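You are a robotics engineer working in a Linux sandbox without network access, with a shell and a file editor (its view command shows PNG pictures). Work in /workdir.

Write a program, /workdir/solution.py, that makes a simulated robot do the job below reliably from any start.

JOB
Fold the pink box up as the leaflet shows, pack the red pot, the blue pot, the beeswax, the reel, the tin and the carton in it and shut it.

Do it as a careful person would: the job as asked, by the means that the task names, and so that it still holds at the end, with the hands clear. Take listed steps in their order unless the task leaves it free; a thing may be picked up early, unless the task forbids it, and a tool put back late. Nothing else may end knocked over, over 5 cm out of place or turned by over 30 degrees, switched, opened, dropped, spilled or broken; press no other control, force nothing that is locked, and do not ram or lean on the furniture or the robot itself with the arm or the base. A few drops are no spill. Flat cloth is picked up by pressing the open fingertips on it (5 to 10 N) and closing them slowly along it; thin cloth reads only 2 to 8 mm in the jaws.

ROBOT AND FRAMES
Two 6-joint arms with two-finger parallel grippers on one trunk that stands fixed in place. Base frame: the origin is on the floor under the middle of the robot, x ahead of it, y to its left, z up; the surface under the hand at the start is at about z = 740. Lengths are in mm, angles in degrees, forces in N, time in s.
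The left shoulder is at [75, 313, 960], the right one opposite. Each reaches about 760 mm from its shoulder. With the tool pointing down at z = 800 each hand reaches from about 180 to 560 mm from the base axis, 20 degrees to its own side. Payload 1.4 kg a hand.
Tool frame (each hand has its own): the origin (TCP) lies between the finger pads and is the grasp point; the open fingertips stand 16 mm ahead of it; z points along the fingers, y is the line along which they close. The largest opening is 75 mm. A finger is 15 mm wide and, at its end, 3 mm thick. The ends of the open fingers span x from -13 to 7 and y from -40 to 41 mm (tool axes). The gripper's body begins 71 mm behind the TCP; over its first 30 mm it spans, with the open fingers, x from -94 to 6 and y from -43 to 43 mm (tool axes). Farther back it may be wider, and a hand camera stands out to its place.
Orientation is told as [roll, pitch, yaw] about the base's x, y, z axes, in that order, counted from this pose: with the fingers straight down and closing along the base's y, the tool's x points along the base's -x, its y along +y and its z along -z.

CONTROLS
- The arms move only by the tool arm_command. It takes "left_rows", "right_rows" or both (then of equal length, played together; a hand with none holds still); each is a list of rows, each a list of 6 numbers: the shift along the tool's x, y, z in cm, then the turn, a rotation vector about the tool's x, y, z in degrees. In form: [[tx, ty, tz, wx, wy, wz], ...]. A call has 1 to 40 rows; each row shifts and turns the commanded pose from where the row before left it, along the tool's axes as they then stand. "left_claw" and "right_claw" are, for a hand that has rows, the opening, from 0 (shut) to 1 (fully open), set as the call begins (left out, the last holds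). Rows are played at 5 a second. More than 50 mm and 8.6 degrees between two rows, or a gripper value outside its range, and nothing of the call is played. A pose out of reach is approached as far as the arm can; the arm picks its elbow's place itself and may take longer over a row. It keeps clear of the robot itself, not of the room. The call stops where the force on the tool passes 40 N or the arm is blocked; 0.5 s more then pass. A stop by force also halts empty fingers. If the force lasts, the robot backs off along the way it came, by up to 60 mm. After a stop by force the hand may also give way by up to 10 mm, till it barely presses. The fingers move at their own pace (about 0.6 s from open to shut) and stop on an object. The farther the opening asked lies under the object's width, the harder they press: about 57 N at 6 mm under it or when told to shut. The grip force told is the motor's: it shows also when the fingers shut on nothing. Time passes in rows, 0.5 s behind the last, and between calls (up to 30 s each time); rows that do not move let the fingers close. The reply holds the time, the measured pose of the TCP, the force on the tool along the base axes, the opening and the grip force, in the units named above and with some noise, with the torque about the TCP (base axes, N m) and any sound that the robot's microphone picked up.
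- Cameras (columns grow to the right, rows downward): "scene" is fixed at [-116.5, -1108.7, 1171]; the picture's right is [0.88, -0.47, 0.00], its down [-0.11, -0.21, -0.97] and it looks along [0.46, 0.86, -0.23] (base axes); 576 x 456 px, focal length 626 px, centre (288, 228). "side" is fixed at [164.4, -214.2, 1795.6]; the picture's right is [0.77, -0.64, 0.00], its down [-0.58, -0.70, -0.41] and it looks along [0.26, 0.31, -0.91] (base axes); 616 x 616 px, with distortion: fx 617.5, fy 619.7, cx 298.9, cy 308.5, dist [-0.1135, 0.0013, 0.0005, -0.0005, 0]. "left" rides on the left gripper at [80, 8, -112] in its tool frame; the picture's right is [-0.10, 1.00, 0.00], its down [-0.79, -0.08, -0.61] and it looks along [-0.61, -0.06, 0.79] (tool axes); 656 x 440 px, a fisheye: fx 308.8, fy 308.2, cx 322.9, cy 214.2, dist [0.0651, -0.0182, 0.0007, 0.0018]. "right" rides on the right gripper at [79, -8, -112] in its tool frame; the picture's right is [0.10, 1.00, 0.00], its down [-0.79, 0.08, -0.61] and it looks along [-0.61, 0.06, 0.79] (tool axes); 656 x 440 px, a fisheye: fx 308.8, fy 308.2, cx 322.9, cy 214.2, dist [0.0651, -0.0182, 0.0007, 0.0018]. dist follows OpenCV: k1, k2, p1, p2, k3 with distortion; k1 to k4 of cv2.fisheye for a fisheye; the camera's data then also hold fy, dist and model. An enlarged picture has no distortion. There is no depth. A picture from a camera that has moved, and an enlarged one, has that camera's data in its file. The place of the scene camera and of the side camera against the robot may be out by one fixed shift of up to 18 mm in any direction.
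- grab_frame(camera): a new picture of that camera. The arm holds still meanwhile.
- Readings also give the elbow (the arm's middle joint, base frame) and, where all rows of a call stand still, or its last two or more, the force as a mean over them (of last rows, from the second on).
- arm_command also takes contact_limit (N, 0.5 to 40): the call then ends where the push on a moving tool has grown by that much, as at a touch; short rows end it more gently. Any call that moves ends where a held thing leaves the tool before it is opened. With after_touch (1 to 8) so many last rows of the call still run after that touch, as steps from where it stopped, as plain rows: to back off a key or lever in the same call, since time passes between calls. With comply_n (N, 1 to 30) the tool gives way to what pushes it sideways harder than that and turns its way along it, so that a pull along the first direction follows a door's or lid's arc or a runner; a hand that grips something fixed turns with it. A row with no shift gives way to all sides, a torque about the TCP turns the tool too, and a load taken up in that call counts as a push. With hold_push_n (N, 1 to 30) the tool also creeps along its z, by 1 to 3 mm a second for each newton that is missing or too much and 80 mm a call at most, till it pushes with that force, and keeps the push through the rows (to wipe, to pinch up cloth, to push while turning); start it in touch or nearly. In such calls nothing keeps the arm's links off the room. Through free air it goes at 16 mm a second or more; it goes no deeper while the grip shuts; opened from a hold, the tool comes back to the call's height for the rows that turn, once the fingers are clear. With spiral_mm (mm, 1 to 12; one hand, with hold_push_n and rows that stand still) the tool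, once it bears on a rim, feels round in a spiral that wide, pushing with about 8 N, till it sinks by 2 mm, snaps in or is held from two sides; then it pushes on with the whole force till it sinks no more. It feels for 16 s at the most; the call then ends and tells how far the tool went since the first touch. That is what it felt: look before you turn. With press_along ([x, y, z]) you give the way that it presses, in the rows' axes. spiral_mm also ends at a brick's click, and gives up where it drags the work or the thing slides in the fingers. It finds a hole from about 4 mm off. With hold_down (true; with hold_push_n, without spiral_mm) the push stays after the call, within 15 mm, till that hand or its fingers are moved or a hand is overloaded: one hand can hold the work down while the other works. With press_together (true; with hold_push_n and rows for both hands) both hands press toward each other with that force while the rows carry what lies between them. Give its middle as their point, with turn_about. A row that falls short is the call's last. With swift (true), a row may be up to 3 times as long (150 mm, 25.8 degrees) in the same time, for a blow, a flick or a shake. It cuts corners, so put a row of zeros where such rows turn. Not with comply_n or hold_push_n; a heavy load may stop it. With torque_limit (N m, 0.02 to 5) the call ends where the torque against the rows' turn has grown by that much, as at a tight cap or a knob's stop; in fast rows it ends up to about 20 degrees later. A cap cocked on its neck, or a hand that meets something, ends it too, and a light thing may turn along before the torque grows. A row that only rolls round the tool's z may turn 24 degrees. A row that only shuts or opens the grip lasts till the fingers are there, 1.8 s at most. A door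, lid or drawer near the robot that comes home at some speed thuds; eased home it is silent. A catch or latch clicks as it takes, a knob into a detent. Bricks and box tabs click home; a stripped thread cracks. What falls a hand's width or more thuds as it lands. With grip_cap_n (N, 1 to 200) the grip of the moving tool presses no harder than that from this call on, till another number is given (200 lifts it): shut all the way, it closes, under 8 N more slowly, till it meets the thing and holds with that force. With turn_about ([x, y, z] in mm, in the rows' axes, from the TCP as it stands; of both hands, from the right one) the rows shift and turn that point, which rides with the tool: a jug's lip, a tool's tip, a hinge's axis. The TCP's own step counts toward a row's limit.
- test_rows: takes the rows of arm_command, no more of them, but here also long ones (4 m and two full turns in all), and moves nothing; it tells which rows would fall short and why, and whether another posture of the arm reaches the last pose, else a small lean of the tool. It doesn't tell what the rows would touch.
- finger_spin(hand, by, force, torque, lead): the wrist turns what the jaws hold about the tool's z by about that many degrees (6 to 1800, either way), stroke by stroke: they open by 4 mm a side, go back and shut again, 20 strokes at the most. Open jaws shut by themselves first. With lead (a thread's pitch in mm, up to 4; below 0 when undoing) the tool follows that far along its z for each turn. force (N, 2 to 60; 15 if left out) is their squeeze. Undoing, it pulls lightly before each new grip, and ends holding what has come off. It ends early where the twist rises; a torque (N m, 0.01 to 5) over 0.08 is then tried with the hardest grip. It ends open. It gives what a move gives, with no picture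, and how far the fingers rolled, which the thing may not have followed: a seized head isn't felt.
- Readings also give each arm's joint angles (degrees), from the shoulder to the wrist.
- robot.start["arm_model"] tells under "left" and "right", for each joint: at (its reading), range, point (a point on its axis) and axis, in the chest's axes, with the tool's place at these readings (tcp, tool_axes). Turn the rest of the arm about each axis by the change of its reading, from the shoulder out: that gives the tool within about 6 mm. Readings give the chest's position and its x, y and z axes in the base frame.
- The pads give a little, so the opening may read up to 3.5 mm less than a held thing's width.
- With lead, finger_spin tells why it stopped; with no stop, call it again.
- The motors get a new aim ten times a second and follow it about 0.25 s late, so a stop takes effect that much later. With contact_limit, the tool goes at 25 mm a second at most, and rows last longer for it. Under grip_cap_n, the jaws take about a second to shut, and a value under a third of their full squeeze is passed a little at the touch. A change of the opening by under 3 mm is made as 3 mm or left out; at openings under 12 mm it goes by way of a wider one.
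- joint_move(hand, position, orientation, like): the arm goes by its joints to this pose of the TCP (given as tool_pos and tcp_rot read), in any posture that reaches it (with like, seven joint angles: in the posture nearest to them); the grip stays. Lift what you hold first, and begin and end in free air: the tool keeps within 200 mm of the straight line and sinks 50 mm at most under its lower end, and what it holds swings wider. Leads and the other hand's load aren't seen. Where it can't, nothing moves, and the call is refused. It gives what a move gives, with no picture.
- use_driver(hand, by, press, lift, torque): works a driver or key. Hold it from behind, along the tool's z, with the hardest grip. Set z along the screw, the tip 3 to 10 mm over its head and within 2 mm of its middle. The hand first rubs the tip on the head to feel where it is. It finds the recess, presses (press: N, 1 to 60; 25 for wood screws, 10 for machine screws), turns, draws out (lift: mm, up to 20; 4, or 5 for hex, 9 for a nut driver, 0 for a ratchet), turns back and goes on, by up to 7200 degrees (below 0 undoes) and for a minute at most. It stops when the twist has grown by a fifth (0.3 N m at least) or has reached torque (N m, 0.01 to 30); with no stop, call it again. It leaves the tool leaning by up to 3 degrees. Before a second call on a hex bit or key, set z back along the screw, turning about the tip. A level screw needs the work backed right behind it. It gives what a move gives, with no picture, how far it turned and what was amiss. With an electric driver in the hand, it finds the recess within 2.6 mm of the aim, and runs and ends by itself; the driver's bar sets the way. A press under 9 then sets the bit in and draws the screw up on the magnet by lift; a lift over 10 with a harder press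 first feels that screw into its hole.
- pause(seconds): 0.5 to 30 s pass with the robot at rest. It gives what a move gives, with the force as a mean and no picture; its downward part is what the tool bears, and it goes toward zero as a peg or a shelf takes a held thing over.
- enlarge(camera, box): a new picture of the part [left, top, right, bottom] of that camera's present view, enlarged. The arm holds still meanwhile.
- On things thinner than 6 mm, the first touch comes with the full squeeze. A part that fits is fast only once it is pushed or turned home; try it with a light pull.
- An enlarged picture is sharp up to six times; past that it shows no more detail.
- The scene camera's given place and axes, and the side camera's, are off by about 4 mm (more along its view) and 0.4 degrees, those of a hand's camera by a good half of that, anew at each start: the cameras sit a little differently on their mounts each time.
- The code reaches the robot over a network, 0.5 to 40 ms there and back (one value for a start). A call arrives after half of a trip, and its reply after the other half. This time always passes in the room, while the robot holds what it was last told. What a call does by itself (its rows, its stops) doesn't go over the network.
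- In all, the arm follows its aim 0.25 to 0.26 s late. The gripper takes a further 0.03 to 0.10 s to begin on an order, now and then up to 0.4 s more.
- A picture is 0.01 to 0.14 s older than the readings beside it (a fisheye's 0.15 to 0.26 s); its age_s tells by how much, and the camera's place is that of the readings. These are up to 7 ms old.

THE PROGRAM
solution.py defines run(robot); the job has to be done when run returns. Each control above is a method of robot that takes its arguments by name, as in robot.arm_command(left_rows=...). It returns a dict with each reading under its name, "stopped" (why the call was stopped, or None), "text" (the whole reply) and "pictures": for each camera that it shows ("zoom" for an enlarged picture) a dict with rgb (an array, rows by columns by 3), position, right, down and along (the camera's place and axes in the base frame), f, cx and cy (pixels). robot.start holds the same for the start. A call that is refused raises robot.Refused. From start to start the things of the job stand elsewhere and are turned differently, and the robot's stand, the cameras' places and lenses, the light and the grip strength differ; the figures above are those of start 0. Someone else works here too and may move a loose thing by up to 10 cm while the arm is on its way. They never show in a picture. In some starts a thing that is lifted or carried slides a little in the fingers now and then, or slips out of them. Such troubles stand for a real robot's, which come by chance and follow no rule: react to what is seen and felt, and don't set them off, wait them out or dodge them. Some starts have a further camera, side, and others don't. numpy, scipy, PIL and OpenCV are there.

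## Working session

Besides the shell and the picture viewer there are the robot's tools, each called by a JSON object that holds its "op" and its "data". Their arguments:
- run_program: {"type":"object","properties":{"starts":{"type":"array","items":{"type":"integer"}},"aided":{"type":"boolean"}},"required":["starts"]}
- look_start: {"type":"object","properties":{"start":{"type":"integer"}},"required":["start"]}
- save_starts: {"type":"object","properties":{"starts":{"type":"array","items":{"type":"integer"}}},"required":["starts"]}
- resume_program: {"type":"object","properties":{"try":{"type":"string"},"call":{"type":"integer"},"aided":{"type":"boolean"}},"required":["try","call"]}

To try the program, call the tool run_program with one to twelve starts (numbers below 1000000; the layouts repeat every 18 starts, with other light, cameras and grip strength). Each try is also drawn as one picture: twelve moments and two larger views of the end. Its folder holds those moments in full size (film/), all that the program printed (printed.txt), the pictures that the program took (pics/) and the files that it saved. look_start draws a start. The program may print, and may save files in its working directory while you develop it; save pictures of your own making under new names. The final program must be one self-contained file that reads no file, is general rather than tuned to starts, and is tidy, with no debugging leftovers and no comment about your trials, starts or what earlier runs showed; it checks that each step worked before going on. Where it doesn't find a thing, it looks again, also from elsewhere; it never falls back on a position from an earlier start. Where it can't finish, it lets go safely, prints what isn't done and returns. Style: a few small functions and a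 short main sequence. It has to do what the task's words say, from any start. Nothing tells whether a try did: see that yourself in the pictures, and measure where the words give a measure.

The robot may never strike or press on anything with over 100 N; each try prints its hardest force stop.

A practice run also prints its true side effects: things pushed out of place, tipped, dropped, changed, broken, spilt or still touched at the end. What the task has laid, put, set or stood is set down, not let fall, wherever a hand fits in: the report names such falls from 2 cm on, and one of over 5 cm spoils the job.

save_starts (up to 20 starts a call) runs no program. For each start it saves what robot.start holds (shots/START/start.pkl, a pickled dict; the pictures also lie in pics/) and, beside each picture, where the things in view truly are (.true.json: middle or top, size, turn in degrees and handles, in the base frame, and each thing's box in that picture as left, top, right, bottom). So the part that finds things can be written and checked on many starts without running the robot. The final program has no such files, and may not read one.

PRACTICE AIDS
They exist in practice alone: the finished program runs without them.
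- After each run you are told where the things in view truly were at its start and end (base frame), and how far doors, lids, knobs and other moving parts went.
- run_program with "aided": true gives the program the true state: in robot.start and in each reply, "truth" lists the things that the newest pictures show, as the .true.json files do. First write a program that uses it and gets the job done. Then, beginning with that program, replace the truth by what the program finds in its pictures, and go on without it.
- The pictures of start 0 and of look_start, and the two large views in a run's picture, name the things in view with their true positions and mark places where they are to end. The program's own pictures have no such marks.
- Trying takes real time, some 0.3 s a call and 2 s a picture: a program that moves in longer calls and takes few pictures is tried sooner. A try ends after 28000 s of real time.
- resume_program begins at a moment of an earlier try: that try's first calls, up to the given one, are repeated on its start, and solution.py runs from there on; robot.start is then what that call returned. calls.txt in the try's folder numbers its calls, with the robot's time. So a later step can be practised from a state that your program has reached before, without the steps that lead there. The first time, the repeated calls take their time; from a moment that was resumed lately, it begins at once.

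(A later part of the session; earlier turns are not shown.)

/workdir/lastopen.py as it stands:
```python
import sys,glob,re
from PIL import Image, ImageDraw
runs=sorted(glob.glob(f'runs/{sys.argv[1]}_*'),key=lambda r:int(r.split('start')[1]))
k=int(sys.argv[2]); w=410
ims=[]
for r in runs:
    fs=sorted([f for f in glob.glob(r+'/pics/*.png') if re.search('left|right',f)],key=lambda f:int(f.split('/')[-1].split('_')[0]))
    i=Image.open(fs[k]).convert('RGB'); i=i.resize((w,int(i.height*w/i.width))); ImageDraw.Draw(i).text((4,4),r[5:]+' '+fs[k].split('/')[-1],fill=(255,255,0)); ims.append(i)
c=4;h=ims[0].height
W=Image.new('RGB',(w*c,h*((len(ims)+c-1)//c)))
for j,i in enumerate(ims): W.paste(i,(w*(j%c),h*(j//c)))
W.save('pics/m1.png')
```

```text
truly, parts that move: pink box left back ear turns from 90 (shut) to 0 (open) degrees: 0 at the start, -54.3 to 172.1 on the way, 89.6 at the end; pink box left lid wing turns from 90 (shut) to 0 (open) degrees: 0 at the start, 0 to 172 on the way, 93 at the end; pink box back wall turns from 90 (shut) to 0 (open) degrees: -0 at the start, -0.4 to 90.6 on the way, 87.6 at the end; pink box left side turns from 90 (shut) to 0 (open) degrees: -0 at the start, -0 to 154.8 on the way, 89.6 at the end; pink box lid turns from 90 (shut) to 0 (open) degrees: 0 at the start, -0.7 to 94.8 on the way, 94.8 at the end; pink box inner wall turns from 90 (shut) to 0 (open) degrees: 0 at the start, 0 to 110.2 on the way, 92.2 at the end; pink box left front ear turns from 90 (shut) to 0 (open) degrees: -0 at the start, -54.3 to 172.1 on the way, 89.6 at the end; pink box wall top turns from 90 (shut) to 0 (open) degrees: -0 at the start, -0.5 to 97.8 on the way, 86.9 at the end
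The box is folded, packed and shut.

start 200: the program ran to its end; ended at 1428 s after 727 calls; force stops 0; side effects: none; picture: runs/143_start200/film.png
truly, at the start (base frame, mm): pink box middle [446.0, -51.0, 741.0], turned -13.0 degrees; red pot middle [702.0, 137.0, 751.0], turned 158.0 degrees; pink box inside top [446.0, -49.0, 743.0], turned -13.0 degrees; blue pot middle [625.0, -87.0, 751.0], turned 131.0 degrees; beeswax middle [581.0, -231.0, 749.0], turned 137.0 degrees; reel middle [727.0, -65.0, 750.0], turned 64.0 degrees; tin middle [650.0, -266.0, 749.0], turned -176.0 degrees; carton middle [575.0, -318.0, 750.0], turned 4.0 degrees; pink box left side middle [348.0, -28.0, 741.0], turned to -0.0 degrees (shut 90.0, open 0.0); pink box left back ear middle [372.0, 74.0, 741.0], turned to 0.0 degrees (shut 90.0, open 0.0); pink box left front ear middle [323.0, -133.0, 741.0], turned to -0.0 degrees (shut 90.0, open 0.0); pink box left lid wing middle [405.0, 174.0, 741.0], turned to 0.0 degrees (shut 90.0, open 0.0); pink box back wall middle [470.0, 52.0, 741.0], turned to -0.0 degrees (shut 90.0, open 0.0); pink box front wall middle [422.0, -154.0, 741.0], turned to -0.0 degrees (shut 90.0, open 0.0); pink box lid middle [493.0, 150.0, 741.0], turned to 0.0 degrees (shut 90.0, open 0.0); pink box wall top middle [416.0, -181.0, 741.0], turned to -0.0 degrees (shut 90.0, open 0.0)
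truly, at the end (base frame, mm): pink box middle [385.0, -39.0, 741.0], turned 0.0 degrees; red pot middle [417.0, 9.0, 754.0], turned 155.0 degrees; pink box inside top [385.0, -38.0, 743.0], turned 0.0 degrees; blue pot middle [356.0, 15.0, 754.0], turned -161.0 degrees; beeswax middle [356.0, -31.0, 752.0], turned -140.0 degrees; reel middle [410.0, -34.0, 753.0], turned 167.0 degrees; tin middle [422.0, -75.0, 752.0], turned -89.0 degrees; carton middle [360.0, -69.0, 753.0], turned 180.0 degrees; pink box lid middle [385.0, -32.0, 786.0], turned to 94.9 degrees (shut 90.0, open 0.0); pink box left lid wing middle [314.0, -35.0, 768.0], turned to 93.2 degrees (shut 90.0, open 0.0); pink box wall top middle [385.0, -118.0, 790.0], turned to 86.4 degrees (shut 90.0, open 0.0); pink box left side middle [309.0, -39.0, 766.0], turned to 89.7 degrees (shut 90.0, open 0.0); pink box left back ear middle [336.0, 39.0, 766.0], turned to 90.1 degrees (shut 90.0, open 0.0); pink box left front ear middle [338.0, -118.0, 766.0], turned to 89.6 degrees (shut 90.0, open 0.0); pink box inner wall middle [385.0, -114.0, 766.0], turned to 92.7 degrees (shut 90.0, open 0.0); pink box lid flap middle [385.0, -110.0, 763.0], turned to 84.8 degrees (shut 90.0, open 0.0)
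truly, parts that move: pink box left side turns from 90 (shut) to 0 (open) degrees: -0 at the start, -0 to 160.8 on the way, 89.7 at the end; pink box left back ear turns from 90 (shut) to 0 (open) degrees: 0 at the start, -77.1 to 172.1 on the way, 90.1 at the end; pink box left front ear turns from 90 (shut) to 0 (open) degrees: -0 at the start, -77.1 to 172.1 on the way, 89.6 at the end; pink box left lid wing turns from 90 (shut) to 0 (open) degrees: 0 at the start, 0 to 172 on the way, 93.2 at the end; pink box back wall turns from 90 (shut) to 0 (open) degrees: -0 at the start, -0.1 to 90.6 on the way, 90.5 at the end; pink box front wall turns from 90 (shut) to 0 (open) degrees: -0 at the start, -0.3 to 90.6 on the way, 89.4 at the end; pink box lid turns from 90 (shut) to 0 (open) degrees: 0 at the start, -0.7 to 94.9 on the way, 94.9 at the end; pink box wall top turns from 90 (shut) to 0 (open) degrees: -0 at the start, -0.3 to 97.3 on the way, 86.4 at the end
The box is folded, packed and shut.

start 201: the program ran to its end; ended at 1437 s after 745 calls; force stops 0; side effects: none; picture: runs/143_start201/film.png
truly, at the start (base frame, mm): pink box middle [401.0, 26.0, 741.0], turned 29.0 degrees; red pot middle [600.0, 360.0, 751.0], turned -87.0 degrees; pink box inside top [400.0, 27.0, 743.0], turned 29.0 degrees; blue pot middle [676.0, 117.0, 751.0], turned 113.0 degrees; beeswax middle [611.0, -129.0, 749.0], turned -129.0 degrees; reel middle [589.0, 82.0, 750.0], turned 80.0 degrees; tin middle [605.0, 296.0, 749.0], turned 70.0 degrees; carton middle [639.0, -10.0, 750.0], turned -139.0 degrees; teal peg bar middle [436.0, -478.0, 753.0], turned -87.0 degrees; pink peg bar middle [486.0, -482.0, 753.0], turned 88.0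 degrees; pink box lid flap middle [255.0, 290.0, 741.0], turned to 0.0 degrees (shut 90.0, open 0.0); pink peg bar middle [536.0, -478.0, 753.0], turned -89.0 degrees; purple t-shirt middle [447.0, 719.0, 765.0], its own corners (two of the hem, then the upper outer ends) [[380.0, 717.0, 742.0], [446.0, 694.0, 767.0], [424.0, 799.0, 741.0], [426.0, 641.0, 741.0]], the middle of its top edge [517.0, 792.0, 741.0], 20% lying open; pink box right lid wing middle [379.0, 253.0, 741.0], turned to 0.0 degrees (shut 90.0, open 0.0); yellow peg bar middle [586.0, -482.0, 753.0], turned -87.0 degrees; pink box lid middle [301.0, 206.0, 741.0], turned to -0.0 degrees (shut 90.0, open 0.0)
truly, at the end (base frame, mm): pink box middle [403.0, -42.0, 741.0], turned 1.0 degrees; red pot middle [436.0, 9.0, 754.0], turned -80.0 degrees; pink box inside top [403.0, -41.0, 743.0], turned 1.0 degrees; blue pot middle [374.0, 6.0, 754.0], turned 121.0 degrees; beeswax middle [372.0, -32.0, 752.0], turned -55.0 degrees; reel middle [430.0, -37.0, 753.0], turned 144.0 degrees; tin middle [441.0, -77.0, 752.0], turned -44.0 degrees; carton middle [379.0, -72.0, 753.0], turned 1.0 degrees; pink box lid middle [403.0, -35.0, 786.0], turned to 94.9 degrees (shut 90.0, open 0.0); pink box left lid wing middle [332.0, -39.0, 768.0], turned to 93.4 degrees (shut 90.0, open 0.0); pink box left side middle [327.0, -44.0, 766.0], turned to 90.1 degrees (shut 90.0, open 0.0); pink box wall top middle [405.0, -121.0, 790.0], turned to 87.1 degrees (shut 90.0, open 0.0); pink box left back ear middle [352.0, 35.0, 765.0], turned to 89.4 degrees (shut 90.0, open 0.0); pink box left front ear middle [358.0, -122.0, 765.0], turned to 89.6 degrees (shut 90.0, open 0.0); pink box back wall middle [401.0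, 40.0, 766.0], turned to 87.5 degrees (shut 90.0, open 0.0); pink box inner wall middle [405.0, -117.0, 766.0], turned to 92.0 degrees (shut 90.0, open 0.0)
truly, parts that move: pink box lid flap turns from 90 (shut) to 0 (open) degrees: 0 at the start, 0 to 118.9 on the way, 84.8 at the end; pink box right lid wing turns from 90 (shut) to 0 (open) degrees: 0 at the start, 0 to 172 on the way, 93.3 at the end; pink box lid turns from 90 (shut) to 0 (open) degrees: -0 at the start, -0.7 to 94.9 on the way, 94.9 at the end; pink box left side turns from 90 (shut) to 0 (open) degrees: -0 at the start, -0 to 160.9 on the way, 90.1 at the end; pink box back wall turns from 90 (shut) to 0 (open) degrees: -0 at the start, -0.1 to 90.5 on the way, 87.5 at the end; pink box left front ear turns from 90 (shut) to 0 (open) degrees: -0 at the start, -77.4 to 172.1 on the way, 89.6 at the end; pink box left lid wing turns from 90 (shut) to 0 (open) degrees: 0 at the start, 0 to 172 on the way, 93.4 at the end; pink box left back ear turns from 90 (shut) to 0 (open) degrees: 0 at the start, -77.3 to 172.1 on the way, 89.4 at the end
The box is folded, packed and shut.

start 202: the program ran to its end; ended at 1350 s after 699 calls; force stops 0; side effects: none; picture: runs/143_start202/film.png
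truly, at the start (base frame, mm): pink box middle [369.0, -75.0, 741.0], turned -10.0 degrees; red pot middle [560.0, 60.0, 751.0], turned -143.0 degrees; pink box inside top [369.0, -74.0, 743.0], turned -10.0 degrees; blue pot middle [561.0, -37.0, 751.0], turned -4.0 degrees; beeswax middle [541.0, -313.0, 749.0], turned 22.0 degrees; reel middle [577.0, 238.0, 750.0], turned 22.0 degrees; tin middle [576.0, -145.0, 749.0], turned -73.0 degrees; carton middle [666.0, -89.0, 750.0], turned -138.0 degrees; pink box left lid wing middle [316.0, 146.0, 741.0], turned to 0.0 degrees (shut 90.0, open 0.0); pink box left back ear middle [288.0, 45.0, 741.0], turned to 0.0 degrees (shut 90.0, open 0.0); pink box lid middle [405.0, 128.0, 741.0], turned to 0.0 degrees (shut 90.0, open 0.0); pink box back wall middle [387.0, 29.0, 741.0], turned to -0.0 degrees (shut 90.0, open 0.0); pink box lid flap middle [421.0, 222.0, 741.0], turned to 0.0 degrees (shut 90.0, open 0.0); pink box left side middle [270.0, -58.0, 741.0], turned to -0.0 degrees (shut 90.0, open 0.0); pink box left front ear middle [251.0, -164.0, 741.0], turned to -0.0 degrees (shut 90.0, open 0.0); pink box right lid wing middle [494.0, 115.0, 741.0], turned to 0.0 degrees (shut 90.0, open 0.0)
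truly, at the end (base frame, mm): pink box middle [380.0, -42.0, 741.0], turned -2.0 degrees; red pot middle [414.0, 7.0, 754.0], turned -104.0 degrees; pink box inside top [380.0, -40.0, 743.0], turned -2.0 degrees; blue pot middle [353.0, 8.0, 754.0], turned 58.0 degrees; beeswax middle [351.0, -31.0, 752.0], turned 117.0 degrees; reel middle [408.0, -38.0, 753.0], turned 6.0 degrees; tin middle [416.0, -79.0, 752.0], turned -1.0 degrees; carton middle [356.0, -70.0, 753.0], turned -5.0 degrees; pink box lid middle [380.0, -35.0, 786.0], turned to 94.9 degrees (shut 90.0, open 0.0); pink box left lid wing middle [309.0, -35.0, 768.0], turned to 93.2 degrees (shut 90.0, open 0.0); pink box left side middle [304.0, -40.0, 766.0], turned to 89.6 degrees (shut 90.0, open 0.0); pink box wall top middle [378.0, -121.0, 790.0], turned to 86.8 degrees (shut 90.0, open 0.0); pink box left back ear middle [333.0, 38.0, 766.0], turned to 89.7 degrees (shut 90.0, open 0.0); pink box left front ear middle [330.0, -119.0, 766.0], turned to 89.6 degrees (shut 90.0, open 0.0); pink box inner wall middle [378.0, -117.0, 766.0], turned to 92.3 degrees (shut 90.0, open 0.0); pink box back wall middle [383.0, 41.0, 766.0], turned to 87.6 degrees (shut 90.0, open 0.0)
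truly, parts that move: pink box left lid wing turns from 90 (shut) to 0 (open) degrees: 0 at the start, 0 to 172 on the way, 93.2 at the end; pink box left back ear turns from 90 (shut) to 0 (open) degrees: 0 at the start, -76.7 to 172.1 on the way, 89.7 at the end; pink box lid turns from 90 (shut) to 0 (open) degrees: 0 at the start, -0.6 to 94.9 on the way, 94.9 at the end; pink box back wall turns from 90 (shut) to 0 (open) degrees: -0 at the start, -0.5 to 90.6 on the way, 87.6 at the end; pink box lid flap turns from 90 (shut) to 0 (open) degrees: 0 at the start, 0 to 115.7 on the way, 84.8 at the end; pink box left side turns from 90 (shut) to 0 (open) degrees: -0 at the start, -0 to 160.7 on the way, 89.6 at the end; pink box left front ear turns from 90 (shut) to 0 (open) degrees: -0 at the start, -76.7 to 172.1 on the way, 89.6 at the end; pink box right lid wing turns from 90 (shut) to 0 (open) degrees: 0 at the start, 0 to 172 on the way, 95.6 at the end
The box is folded, packed and shut.

start 203: the program ran to its end; ended at 1373 s after 713 calls; force stops 1, the hardest at 40 N; side effects: none; picture: runs/143_start203/film.png
truly, at the start (base frame, mm): pink box middle [372.0, 26.0, 741.0], turned -12.0 degrees; red pot middle [597.0, 183.0, 751.0], turned -40.0 degrees; pink box inside top [372.0, 28.0, 743.0], turned -12.0 degrees; blue pot middle [603.0, 39.0, 751.0], turned 51.0 degrees; beeswax middle [510.0, -207.0, 749.0], turned 157.0 degrees; reel middle [564.0, 111.0, 750.0], turned 7.0 degrees; tin middle [611.0, -105.0, 749.0], turned -166.0 degrees; carton middle [537.0, -111.0, 750.0], turned -169.0 degrees; pink box left back ear middle [295.0, 150.0, 741.0], turned to 0.0 degrees (shut 90.0, open 0.0); pink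 box inner wall middle [339.0, -130.0, 741.0], turned to 0.0 degrees (shut 90.0, open 0.0); pink box wall top middle [344.0, -104.0, 741.0], turned to -0.0 degrees (shut 90.0, open 0.0); pink box front wall middle [350.0, -77.0, 741.0], turned to -0.0 degrees (shut 90.0, open 0.0); pink box left lid wing middle [326.0, 250.0, 741.0], turned to 0.0 degrees (shut 90.0, open 0.0); pink box back wall middle [393.0, 130.0, 741.0], turned to -0.0 degrees (shut 90.0, open 0.0); pink box left front ear middle [251.0, -58.0, 741.0], turned to -0.0 degrees (shut 90.0, open 0.0); pink box left side middle [273.0, 47.0, 741.0], turned to -0.0 degrees (shut 90.0, open 0.0)
truly, at the end (base frame, mm): pink box middle [398.0, -36.0, 741.0], turned 2.0 degrees; red pot middle [429.0, 16.0, 754.0], turned -15.0 degrees; pink box inside top [398.0, -34.0, 743.0], turned 2.0 degrees; blue pot middle [368.0, 13.0, 754.0], turned 101.0 degrees; reel middle [421.0, -26.0, 753.0], turned 3.0 degrees; tin middle [435.0, -67.0, 752.0], turned -96.0 degrees; carton middle [376.0, -64.0, 753.0], turned 1.0 degrees; pink box lid middle [397.0, -29.0, 786.0], turned to 94.8 degrees (shut 90.0, open 0.0); pink box left lid wing middle [327.0, -33.0, 768.0], turned to 93.1 degrees (shut 90.0, open 0.0); pink box left side middle [321.0, -38.0, 766.0], turned to 89.7 degrees (shut 90.0, open 0.0); pink box wall top middle [400.0, -114.0, 790.0], turned to 86.3 degrees (shut 90.0, open 0.0); pink box left back ear middle [346.0, 41.0, 766.0], turned to 89.8 degrees (shut 90.0, open 0.0); pink box left front ear middle [353.0, -116.0, 766.0], turned to 89.6 degrees (shut 90.0, open 0.0); pink box back wall middle [395.0, 47.0, 766.0], turned to 87.6 degrees (shut 90.0, open 0.0); pink box inner wall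 middle [400.0, -110.0, 766.0], turned to 92.8 degrees (shut 90.0, open 0.0); pink box lid flap middle [400.0, -106.0, 764.0], turned to 84.9 degrees (shut 90.0, open 0.0)
truly, parts that move: pink box left back ear turns from 90 (shut) to 0 (open) degrees: 0 at the start, -73.2 to 172.1 on the way, 89.8 at the end; pink box inner wall turns from 90 (shut) to 0 (open) degrees: 0 at the start, 0 to 110.6 on the way, 92.8 at the end; pink box wall top turns from 90 (shut) to 0 (open) degrees: -0 at the start, -1.1 to 93.8 on the way, 86.3 at the end; pink box front wall turns from 90 (shut) to 0 (open) degrees: -0 at the start, -0.3 to 90.6 on the way, 89.4 at the end; pink box left lid wing turns from 90 (shut) to 0 (open) degrees: 0 at the start, 0 to 172 on the way, 93.1 at the end; pink box back wall turns from 90 (shut) to 0 (open) degrees: -0 at the start, -0.3 to 90.6 on the way, 87.6 at the end; pink box left front ear turns from 90 (shut) to 0 (open) degrees: -0 at the start, -73.2 to 172.1 on the way, 89.6 at the end; pink box left side turns from 90 (shut) to 0 (open) degrees: -0 at the start, -0 to 160.2 on the way, 89.7 at the end
The box is folded, packed and shut.

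start 204: the program ran to its end; ended at 1256 s after 651 calls; force stops 0; side effects: none; picture: runs/143_start204/film.png
truly, at the start (base frame, mm): pink box middle [391.0, -122.0, 741.0], turned 20.0 degrees; red pot middle [603.0, -155.0, 751.0], turned -132.0 degrees; pink box inside top [390.0, -120.0, 743.0], turned 20.0 degrees; blue pot middle [656.0, -3.0, 751.0], turned -93.0 degrees; beeswax middle [564.0, -310.0, 749.0], turned 87.0 degrees; reel middle [617.0, 156.0, 750.0], turned 88.0 degrees; tin middle [617.0, -226.0, 749.0], turned 75.0 degrees; carton middle [563.0, -53.0, 750.0], turned -70.0 degrees; pink box left front ear middle [333.0, -257.0, 741.0], turned to -0.0 degrees (shut 90.0, open 0.0); pink box left side middle [296.0, -156.0, 741.0], turned to -0.0 degrees (shut 90.0, open 0.0); purple t-shirt middle [447.0, 519.0, 765.0], its own corners (two of the hem, then the upper outer ends) [[380.0, 517.0, 742.0], [446.0, 494.0, 767.0], [424.0, 599.0, 741.0], [426.0, 441.0, 741.0]], the middle of its top edge [517.0, 591.0, 741.0], 20% lying open; pink box front wall middle [427.0, -221.0, 741.0], turned to -0.0 degrees (shut 90.0, open 0.0); pink box wall top middle [436.0, -247.0, 741.0], turned to -0.0 degrees (shut 90.0, open 0.0); pink box inner wall middle [446.0, -272.0, 741.0], turned to 0.0 degrees (shut 90.0, open 0.0); pink box left back ear middle [261.0, -57.0, 741.0], turned to 0.0 degrees (shut 90.0, open 0.0); pink box right front ear middle [522.0, -188.0, 741.0], turned to -0.0 degrees (shut 90.0, open 0.0)
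truly, at the end (base frame, mm): pink box middle [399.0, -41.0, 741.0], turned 3.0 degrees; red pot middle [429.0, 12.0, 754.0], turned -55.0 degrees; pink box inside top [399.0, -39.0, 743.0], turned 3.0 degrees; blue pot middle [368.0, 9.0, 754.0], turned -25.0 degrees; beeswax middle [367.0, -31.0, 752.0], turned -178.0 degrees; reel middle [424.0, -33.0, 753.0], turned 85.0 degrees; tin middle [436.0, -73.0, 752.0], turned 161.0 degrees; carton middle [375.0, -72.0, 753.0], turned 4.0 degrees; pink box lid middle [399.0, -34.0, 787.0], turned to 94.6 degrees (shut 90.0, open 0.0); pink box left lid wing middle [328.0, -40.0, 768.0], turned to 93.0 degrees (shut 90.0, open 0.0); pink box left side middle [322.0, -45.0, 766.0], turned to 89.7 degrees (shut 90.0, open 0.0); pink box wall top middle [403.0, -119.0, 790.0], turned to 86.5 degrees (shut 90.0, open 0.0); pink box left back ear middle [345.0, 35.0, 766.0], turned to 89.4 degrees (shut 90.0, open 0.0); pink box left front ear middle [356.0, -122.0, 766.0], turned to 89.6 degrees (shut 90.0, open 0.0); pink box inner wall middle [403.0, -116.0, 766.0], turned to 92.9 degrees (shut 90.0, open 0.0); pink box lid flap middle [403.0, -111.0, 764.0], turned to 84.9 degrees (shut 90.0, open 0.0)
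truly, parts that move: pink box left front ear turns from 90 (shut) to 0 (open) degrees: -0 at the start, -74.4 to 172.1 on the way, 89.6 at the end; pink box left side turns from 90 (shut) to 0 (open) degrees: -0 at the start, -0 to 160.4 on the way, 89.7 at the end; pink box front wall turns from 90 (shut) to 0 (open) degrees: -0 at the start, -0.4 to 90.6 on the way, 89.4 at the end; pink box wall top turns from 90 (shut) to 0 (open) degrees: -0 at the start, -0.6 to 97.2 on the way, 86.5 at the end; pink box inner wall turns from 90 (shut) to 0 (open) degrees: 0 at the start, 0 to 111.7 on the way, 92.9 at the end; pink box left back ear turns from 90 (shut) to 0 (open) degrees: 0 at the start, -74.4 to 172.1 on the way, 89.4 at the end; pink box right front ear turns from 90 (shut) to 0 (open) degrees: -0 at the start, -37.8 to 172.1 on the way, 89.6 at the end; pink box lid turns from 90 (shut) to 0 (open) degrees: 0 at the start, -0.7 to 94.6 on the way, 94.6 at the end
The box is folded, packed and shut.

start 205: the program ran to its end; ended at 1398 s after 715 calls; force stops 0; side effects: none; picture: runs/143_start205/film.png
truly, at the start (base frame, mm): pink box middle [412.0, -73.0, 741.0], turned 14.0 degrees; red pot middle [551.0, 137.0, 751.0], turned 111.0 degrees; pink box inside top [412.0, -72.0, 743.0], turned 14.0 degrees; blue pot middle [646.0, 150.0, 751.0], turned 173.0 degrees; beeswax middle [608.0, -199.0, 749.0], turned 101.0 degrees; reel middle [554.0, 213.0, 750.0], turned -159.0 degrees; tin middle [645.0, -263.0, 749.0], turned -57.0 degrees; carton middle [617.0, -20.0, 750.0], turned -153.0 degrees; purple t-shirt middle [447.0, 569.0, 765.0], its own corners (two of the hem, then the upper outer ends) [[380.0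, 567.0, 742.0], [446.0, 544.0, 767.0], [424.0, 649.0, 741.0], [426.0, 491.0, 741.0]], the middle of its top edge [517.0, 641.0, 741.0], 20% lying open; pink box left front ear middle [339.0, -201.0, 741.0], turned to -0.0 degrees (shut 90.0, open 0.0); pink box left side middle [314.0, -97.0, 741.0], turned to -0.0 degrees (shut 90.0, open 0.0); pink box front wall middle [437.0, -176.0, 741.0], turned to -0.0 degrees (shut 90.0, open 0.0); pink box wall top middle [443.0, -203.0, 741.0], turned to -0.0 degrees (shut 90.0, open 0.0); pink box left back ear middle [290.0, 5.0, 741.0], turned to 0.0 degrees (shut 90.0, open 0.0); pink box inner wall middle [450.0, -229.0, 741.0], turned to 0.0 degrees (shut 90.0, open 0.0); pink box back wall middle [387.0, 30.0, 741.0], turned to -0.0 degrees (shut 90.0, open 0.0)
truly, at the end (base frame, mm): pink box middle [398.0, -46.0, 741.0], turned -2.0 degrees; red pot middle [433.0, 5.0, 754.0], turned 80.0 degrees; pink box inside top [398.0, -44.0, 743.0], turned -2.0 degrees; blue pot middle [372.0, 9.0, 754.0], turned 160.0 degrees; beeswax middle [368.0, -36.0, 752.0], turned 179.0 degrees; reel middle [423.0, -40.0, 753.0], turned -83.0 degrees; tin middle [433.0, -81.0, 752.0], turned 29.0 degrees; carton middle [373.0, -75.0, 753.0], turned -2.0 degrees; pink box lid middle [398.0, -39.0, 786.0], turned to 94.8 degrees (shut 90.0, open 0.0); pink box left lid wing middle [327.0, -39.0, 768.0], turned to 93.6 degrees (shut 90.0, open 0.0); pink box left side middle [321.0, -44.0, 766.0], turned to 89.7 degrees (shut 90.0, open 0.0); pink box wall top middle [396.0, -125.0, 790.0], turned to 87.2 degrees (shut 90.0, open 0.0); pink box left back ear middle [351.0, 34.0, 766.0], turned to 89.4 degrees (shut 90.0, open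 0.0); pink box left front ear middle [348.0, -123.0, 766.0], turned to 89.6 degrees (shut 90.0, open 0.0); pink box inner wall middle [396.0, -121.0, 766.0], turned to 91.9 degrees (shut 90.0, open 0.0); pink box back wall middle [400.0, 37.0, 766.0], turned to 87.5 degrees (shut 90.0, open 0.0)
truly, parts that move: pink box left front ear turns from 90 (shut) to 0 (open) degrees: -0 at the start, -75 to 172.1 on the way, 89.6 at the end; pink box left side turns from 90 (shut) to 0 (open) degrees: -0 at the start, -0 to 160.5 on the way, 89.7 at the end; pink box front wall turns from 90 (shut) to 0 (open) degrees: -0 at the start, -0.3 to 90.6 on the way, 89.4 at the end; pink box wall top turns from 90 (shut) to 0 (open) degrees: -0 at the start, -0 to 97.9 on the way, 87.2 at the end; pink box left back ear turns from 90 (shut) to 0 (open) degrees: 0 at the start, -75 to 172.1 on the way, 89.4 at the end; pink box inner wall turns from 90 (shut) to 0 (open) degrees: 0 at the start, 0 to 109.3 on the way, 91.9 at the end; pink box back wall turns from 90 (shut) to 0 (open) degrees: -0 at the start, -0.2 to 90.6 on the way, 87.5 at the end; pink box left lid wing turns from 90 (shut) to 0 (open) degrees: 0 at the start, 0 to 172 on the way, 93.6 at the end
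The box is folded, packed and shut.

start 206: the program ran to its end; ended at 1484 s after 786 calls; force stops 0; side effects: none; picture: runs/143_start206/film.png
truly, at the start (base frame, mm): pink box middle [324.0, 176.0, 741.0], turned 8.0 degrees; red pot middle [560.0, 324.0, 751.0], turned 172.0 degrees; pink box inside top [324.0, 177.0, 743.0], turned 8.0 degrees; blue pot middle [518.0, -55.0, 751.0], turned -170.0 degrees; beeswax middle [541.0, -194.0, 749.0], turned 87.0 degrees; reel middle [422.0, -47.0, 750.0], turned 11.0 degrees; tin middle [593.0, 135.0, 749.0], turned 139.0 degrees; carton middle [611.0, -126.0, 750.0], turned 103.0 degrees; teal peg bar middle [386.0, -528.0, 753.0], turned -87.0 degrees; pink box front wall middle [338.0, 71.0, 741.0], turned to -0.0 degrees (shut 90.0, open 0.0); pink peg bar middle [436.0, -532.0, 753.0], turned 88.0 degrees; pink box left side middle [224.0, 162.0, 741.0], turned to -0.0 degrees (shut 90.0, open 0.0); pink box wall top middle [342.0, 44.0, 741.0], turned to -0.0 degrees (shut 90.0, open 0.0); pink box left front ear middle [239.0, 55.0, 741.0], turned to -0.0 degrees (shut 90.0, open 0.0); pink box inner wall middle [346.0, 17.0, 741.0], turned to 0.0 degrees (shut 90.0, open 0.0); pink peg bar middle [486.0, -528.0, 753.0], turned -89.0 degrees
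truly, at the end (base frame, mm): pink box middle [397.0, -42.0, 741.0], turned 0.0 degrees; red pot middle [430.0, 13.0, 754.0], turned -178.0 degrees; pink box inside top [397.0, -40.0, 743.0], turned 0.0 degrees; blue pot middle [367.0, 10.0, 754.0], turned -108.0 degrees; beeswax middle [365.0, -31.0, 752.0], turned -179.0 degrees; reel middle [424.0, -36.0, 753.0], turned 121.0 degrees; tin middle [435.0, -77.0, 752.0], turned 129.0 degrees; carton middle [374.0, -74.0, 753.0], turned -179.0 degrees; pink box lid middle [397.0, -35.0, 786.0], turned to 94.9 degrees (shut 90.0, open 0.0); pink box left lid wing middle [326.0, -37.0, 768.0], turned to 92.9 degrees (shut 90.0, open 0.0); pink box left side middle [320.0, -42.0, 766.0], turned to 89.6 degrees (shut 90.0, open 0.0); pink box wall top middle [397.0, -120.0, 790.0], turned to 87.3 degrees (shut 90.0, open 0.0); pink box left back ear middle [347.0, 36.0, 766.0], turned to 89.7 degrees (shut 90.0, open 0.0); pink box left front ear middle [350.0, -120.0, 766.0], turned to 89.6 degrees (shut 90.0, open 0.0); pink box back wall middle [396.0, 41.0, 766.0], turned to 87.6 degrees (shut 90.0, open 0.0); pink box inner wall middle [397.0, -117.0, 766.0], turned to 91.8 degrees (shut 90.0, open 0.0)
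truly, parts that move: pink box front wall turns from 90 (shut) to 0 (open) degrees: -0 at the start, -0.3 to 90.6 on the way, 89.4 at the end; pink box left side turns from 90 (shut) to 0 (open) degrees: -0 at the start, -0 to 160.4 on the way, 89.6 at the end; pink box wall top turns from 90 (shut) to 0 (open) degrees: -0 at the start, -0.8 to 97.3 on the way, 87.3 at the end; pink box left front ear turns from 90 (shut) to 0 (open) degrees: -0 at the start, -74.7 to 172.1 on the way, 89.6 at the end; pink box inner wall turns from 90 (shut) to 0 (open) degrees: 0 at the start, 0 to 106.7 on the way, 91.8 at the end; pink box back wall turns from 90 (shut) to 0 (open) degrees: -0 at the start, -0.5 to 90.6 on the way, 87.6 at the end; pink box left back ear turns from 90 (shut) to 0 (open) degrees: 0 at the start, -74.6 to 172.1 on the way, 89.7 at the end; pink box right back ear turns from 90 (shut) to 0 (open) degrees: 0 at the start, -30.3 to 172.1 on the way, 90 at the end
The box is folded, packed and shut.

start 207: the program ran to its end; ended at 1383 s after 744 calls; force stops 0; side effects: none; picture: runs/143_start207/film.png
truly, at the start (base frame, mm): pink box middle [319.0, -103.0, 741.0], turned -27.0 degrees; red pot middle [523.0, 231.0, 751.0], turned -126.0 degrees; pink box inside top [319.0, -102.0, 743.0], turned -27.0 degrees; blue pot middle [585.0, 121.0, 751.0], turned 155.0 degrees; beeswax middle [546.0, -232.0, 749.0], turned -90.0 degrees; reel middle [559.0, -3.0, 750.0], turned 125.0 degrees; tin middle [618.0, -243.0, 749.0], turned -37.0 degrees; carton middle [573.0, -173.0, 750.0], turned 151.0 degrees; purple t-shirt middle [347.0, 619.0, 765.0], its own corners (two of the hem, then the upper outer ends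) [[280.0, 617.0, 742.0], [346.0, 594.0, 767.0], [324.0, 699.0, 741.0], [326.0, 541.0, 741.0]], the middle of its top edge [417.0, 691.0, 741.0], 20% lying open; teal peg bar middle [336.0, -578.0, 753.0], turned -87.0 degrees; pink peg bar middle [386.0, -582.0, 753.0], turned 88.0 degrees; pink peg bar middle [436.0, -578.0, 753.0], turned -89.0 degrees; pink box inner wall middle [247.0, -246.0, 741.0], turned to 0.0 degrees (shut 90.0, open 0.0); yellow peg bar middle [486.0, -582.0, 753.0], turned -87.0 degrees; pink box wall top middle [259.0, -222.0, 741.0], turned to -0.0 degrees (shut 90.0, open 0.0); pink box right front ear middle [360.0, -245.0, 741.0], turned to -0.0 degrees (shut 90.0, open 0.0)
truly, at the end (base frame, mm): pink box middle [387.0, -41.0, 741.0], turned -4.0 degrees; red pot middle [423.0, 7.0, 754.0], turned -123.0 degrees; pink box inside top [387.0, -39.0, 743.0], turned -4.0 degrees; blue pot middle [362.0, 14.0, 754.0], turned -58.0 degrees; beeswax middle [356.0, -28.0, 752.0], turned -9.0 degrees; reel middle [411.0, -35.0, 753.0], turned -180.0 degrees; tin middle [420.0, -79.0, 752.0], turned 42.0 degrees; carton middle [360.0, -66.0, 753.0], turned 176.0 degrees; pink box lid middle [388.0, -34.0, 786.0], turned to 94.5 degrees (shut 90.0, open 0.0); pink box left lid wing middle [317.0, -31.0, 768.0], turned to 94.1 degrees (shut 90.0, open 0.0); pink box left side middle [311.0, -35.0, 766.0], turned to 89.6 degrees (shut 90.0, open 0.0); pink box wall top middle [382.0, -119.0, 790.0], turned to 87.3 degrees (shut 90.0, open 0.0); pink box left back ear middle [343.0, 41.0, 766.0], turned to 89.4 degrees (shut 90.0, open 0.0); pink box left front ear middle [335.0, -116.0, 766.0], turned to 89.6 degrees (shut 90.0, open 0.0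); pink box back wall middle [393.0, 42.0, 766.0], turned to 88.0 degrees (shut 90.0, open 0.0); pink box inner wall middle [382.0, -115.0, 766.0], turned to 91.8 degrees (shut 90.0, open 0.0)
truly, parts that move: pink box inner wall turns from 90 (shut) to 0 (open) degrees: 0 at the start, -0.1 to 108.6 on the way, 91.8 at the end; pink box wall top turns from 90 (shut) to 0 (open) degrees: -0 at the start, -0.8 to 97.4 on the way, 87.3 at the end; pink box right front ear turns from 90 (shut) to 0 (open) degrees: -0 at the start, -33.6 to 172.1 on the way, 89.6 at the end; pink box front wall turns from 90 (shut) to 0 (open) degrees: -0 at the start, -0.3 to 90.7 on the way, 89.4 at the end; pink box left lid wing turns from 90 (shut) to 0 (open) degrees: 0 at the start, 0 to 172 on the way, 94.1 at the end; pink box left back ear turns from 90 (shut) to 0 (open) degrees: 0 at the start, -72.1 to 172.1 on the way, 89.4 at the end; pink box right side turns from 90 (shut) to 0 (open) degrees: -0 at the start, -0 to 148.1 on the way, 90.5 at the end; pink box lid turns from 90 (shut) to 0 (open) degrees: 0 at the start, -0.6 to 94.5 on the way, 94.5 at the end
The box is folded, packed and shut.

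start 214: the program ran to its end; ended at 1381 s after 715 calls; force stops 1, the hardest at 43 N; side effects: none; picture: runs/143_start214/film.png
truly, at the start (base frame, mm): pink box middle [462.0, -127.0, 741.0], turned -166.0 degrees; red pot middle [476.0, 275.0, 751.0], turned -64.0 degrees; pink box inside top [462.0, -129.0, 743.0], turned -166.0 degrees; blue pot middle [627.0, -89.0, 751.0], turned -79.0 degrees; beeswax middle [689.0, -218.0, 749.0], turned 65.0 degrees; reel middle [616.0, 245.0, 750.0], turned 15.0 degrees; tin middle [667.0, 145.0, 749.0], turned -60.0 degrees; carton middle [596.0, 100.0, 750.0], turned 91.0 degrees; pink box right side middle [364.0, -152.0, 741.0], turned to 0.0 degrees (shut 90.0, open 0.0); pink box right front ear middle [338.0, -48.0, 741.0], turned to -0.0 degrees (shut 90.0, open 0.0); pink box front wall middle [436.0, -25.0, 741.0], turned to -0.0 degrees (shut 90.0, open 0.0); pink box wall top middle [429.0, 2.0, 741.0], turned to 0.0 degrees (shut 90.0, open 0.0); pink box right back ear middle [390.0, -254.0, 741.0], turned to 0.0 degrees (shut 90.0, open 0.0); pink box inner wall middle [423.0, 28.0, 741.0], turned to 0.0 degrees (shut 90.0, open 0.0); pink box back wall middle [488.0, -230.0, 741.0], turned to -0.0 degrees (shut 90.0, open 0.0); pink box left front ear middle [533.0, 1.0, 741.0], turned to -0.0 degrees (shut 90.0, open 0.0)
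truly, at the end (base frame, mm): pink box middle [398.0, 26.0, 741.0], turned 178.0 degrees; red pot middle [361.0, -25.0, 754.0], turned 152.0 degrees; pink box inside top [397.0, 25.0, 743.0], turned 178.0 degrees; blue pot middle [425.0, -24.0, 754.0], turned -117.0 degrees; beeswax middle [429.0, 13.0, 752.0], turned 32.0 degrees; reel middle [374.0, 17.0, 753.0], turned -71.0 degrees; tin middle [361.0, 62.0, 752.0], turned -108.0 degrees; carton middle [421.0, 51.0, 753.0], turned -6.0 degrees; pink box lid middle [397.0, 19.0, 786.0], turned to 94.8 degrees (shut 90.0, open 0.0); pink box right lid wing middle [326.0, 24.0, 768.0], turned to 93.0 degrees (shut 90.0, open 0.0); pink box right side middle [321.0, 29.0, 766.0], turned to 89.7 degrees (shut 90.0, open 0.0); pink box wall top middle [401.0, 105.0, 790.0], turned to 87.3 degrees (shut 90.0, open 0.0); pink box right back ear middle [345.0, -50.0, 766.0], turned to 89.8 degrees (shut 90.0, open 0.0); pink box right front ear middle [353.0, 107.0, 766.0], turned to 89.6 degrees (shut 90.0, open 0.0); pink box inner wall middle [400.0, 101.0, 766.0], turned to 91.8 degrees (shut 90.0, open 0.0); pink box back wall middle [394.0, -56.0, 766.0], turned to 87.6 degrees (shut 90.0, open 0.0)
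truly, parts that move: pink box right side turns from 90 (shut) to 0 (open) degrees: 0 at the start, 0 to 155.8 on the way, 89.7 at the end; pink box right front ear turns from 90 (shut) to 0 (open) degrees: -0 at the start, -57.3 to 172.1 on the way, 89.6 at the end; pink box front wall turns from 90 (shut) to 0 (open) degrees: -0 at the start, -0.3 to 90.6 on the way, 89.4 at the end; pink box wall top turns from 90 (shut) to 0 (open) degrees: 0 at the start, -1.5 to 97.2 on the way, 87.3 at the end; pink box right back ear turns from 90 (shut) to 0 (open) degrees: 0 at the start, -57.2 to 172.1 on the way, 89.8 at the end; pink box inner wall turns from 90 (shut) to 0 (open) degrees: 0 at the start, 0 to 107.1 on the way, 91.8 at the end; pink box back wall turns from 90 (shut) to 0 (open) degrees: -0 at the start, -0.5 to 90.6 on the way, 87.6 at the end; pink box left front ear turns from 90 (shut) to 0 (open) degrees: -0 at the start, -29.4 to 172.1 on the way, 89.6 at the end
The box is folded, packed and shut.
```

```bash
cd /workdir && python3 lastopen.py 143 -3 && cp pics/m1.png pics/m2.png && python3 lastopen.py 143 -1; grep -n -i -E "stop|force" runs/143_start203/calls.txt runs/143_start214/calls.txt | head; head -5 runs/143_start203/calls.txt; cmp solution.py final_E.py && cmp solution.py runs/143_start214/solution.py && echo same
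```

```text
1 3.6 s arm_command
2 4.4 s joint_move
3 5.1 s joint_move
4 6.1 s pause
5 6.1 s grab_frame
same
```

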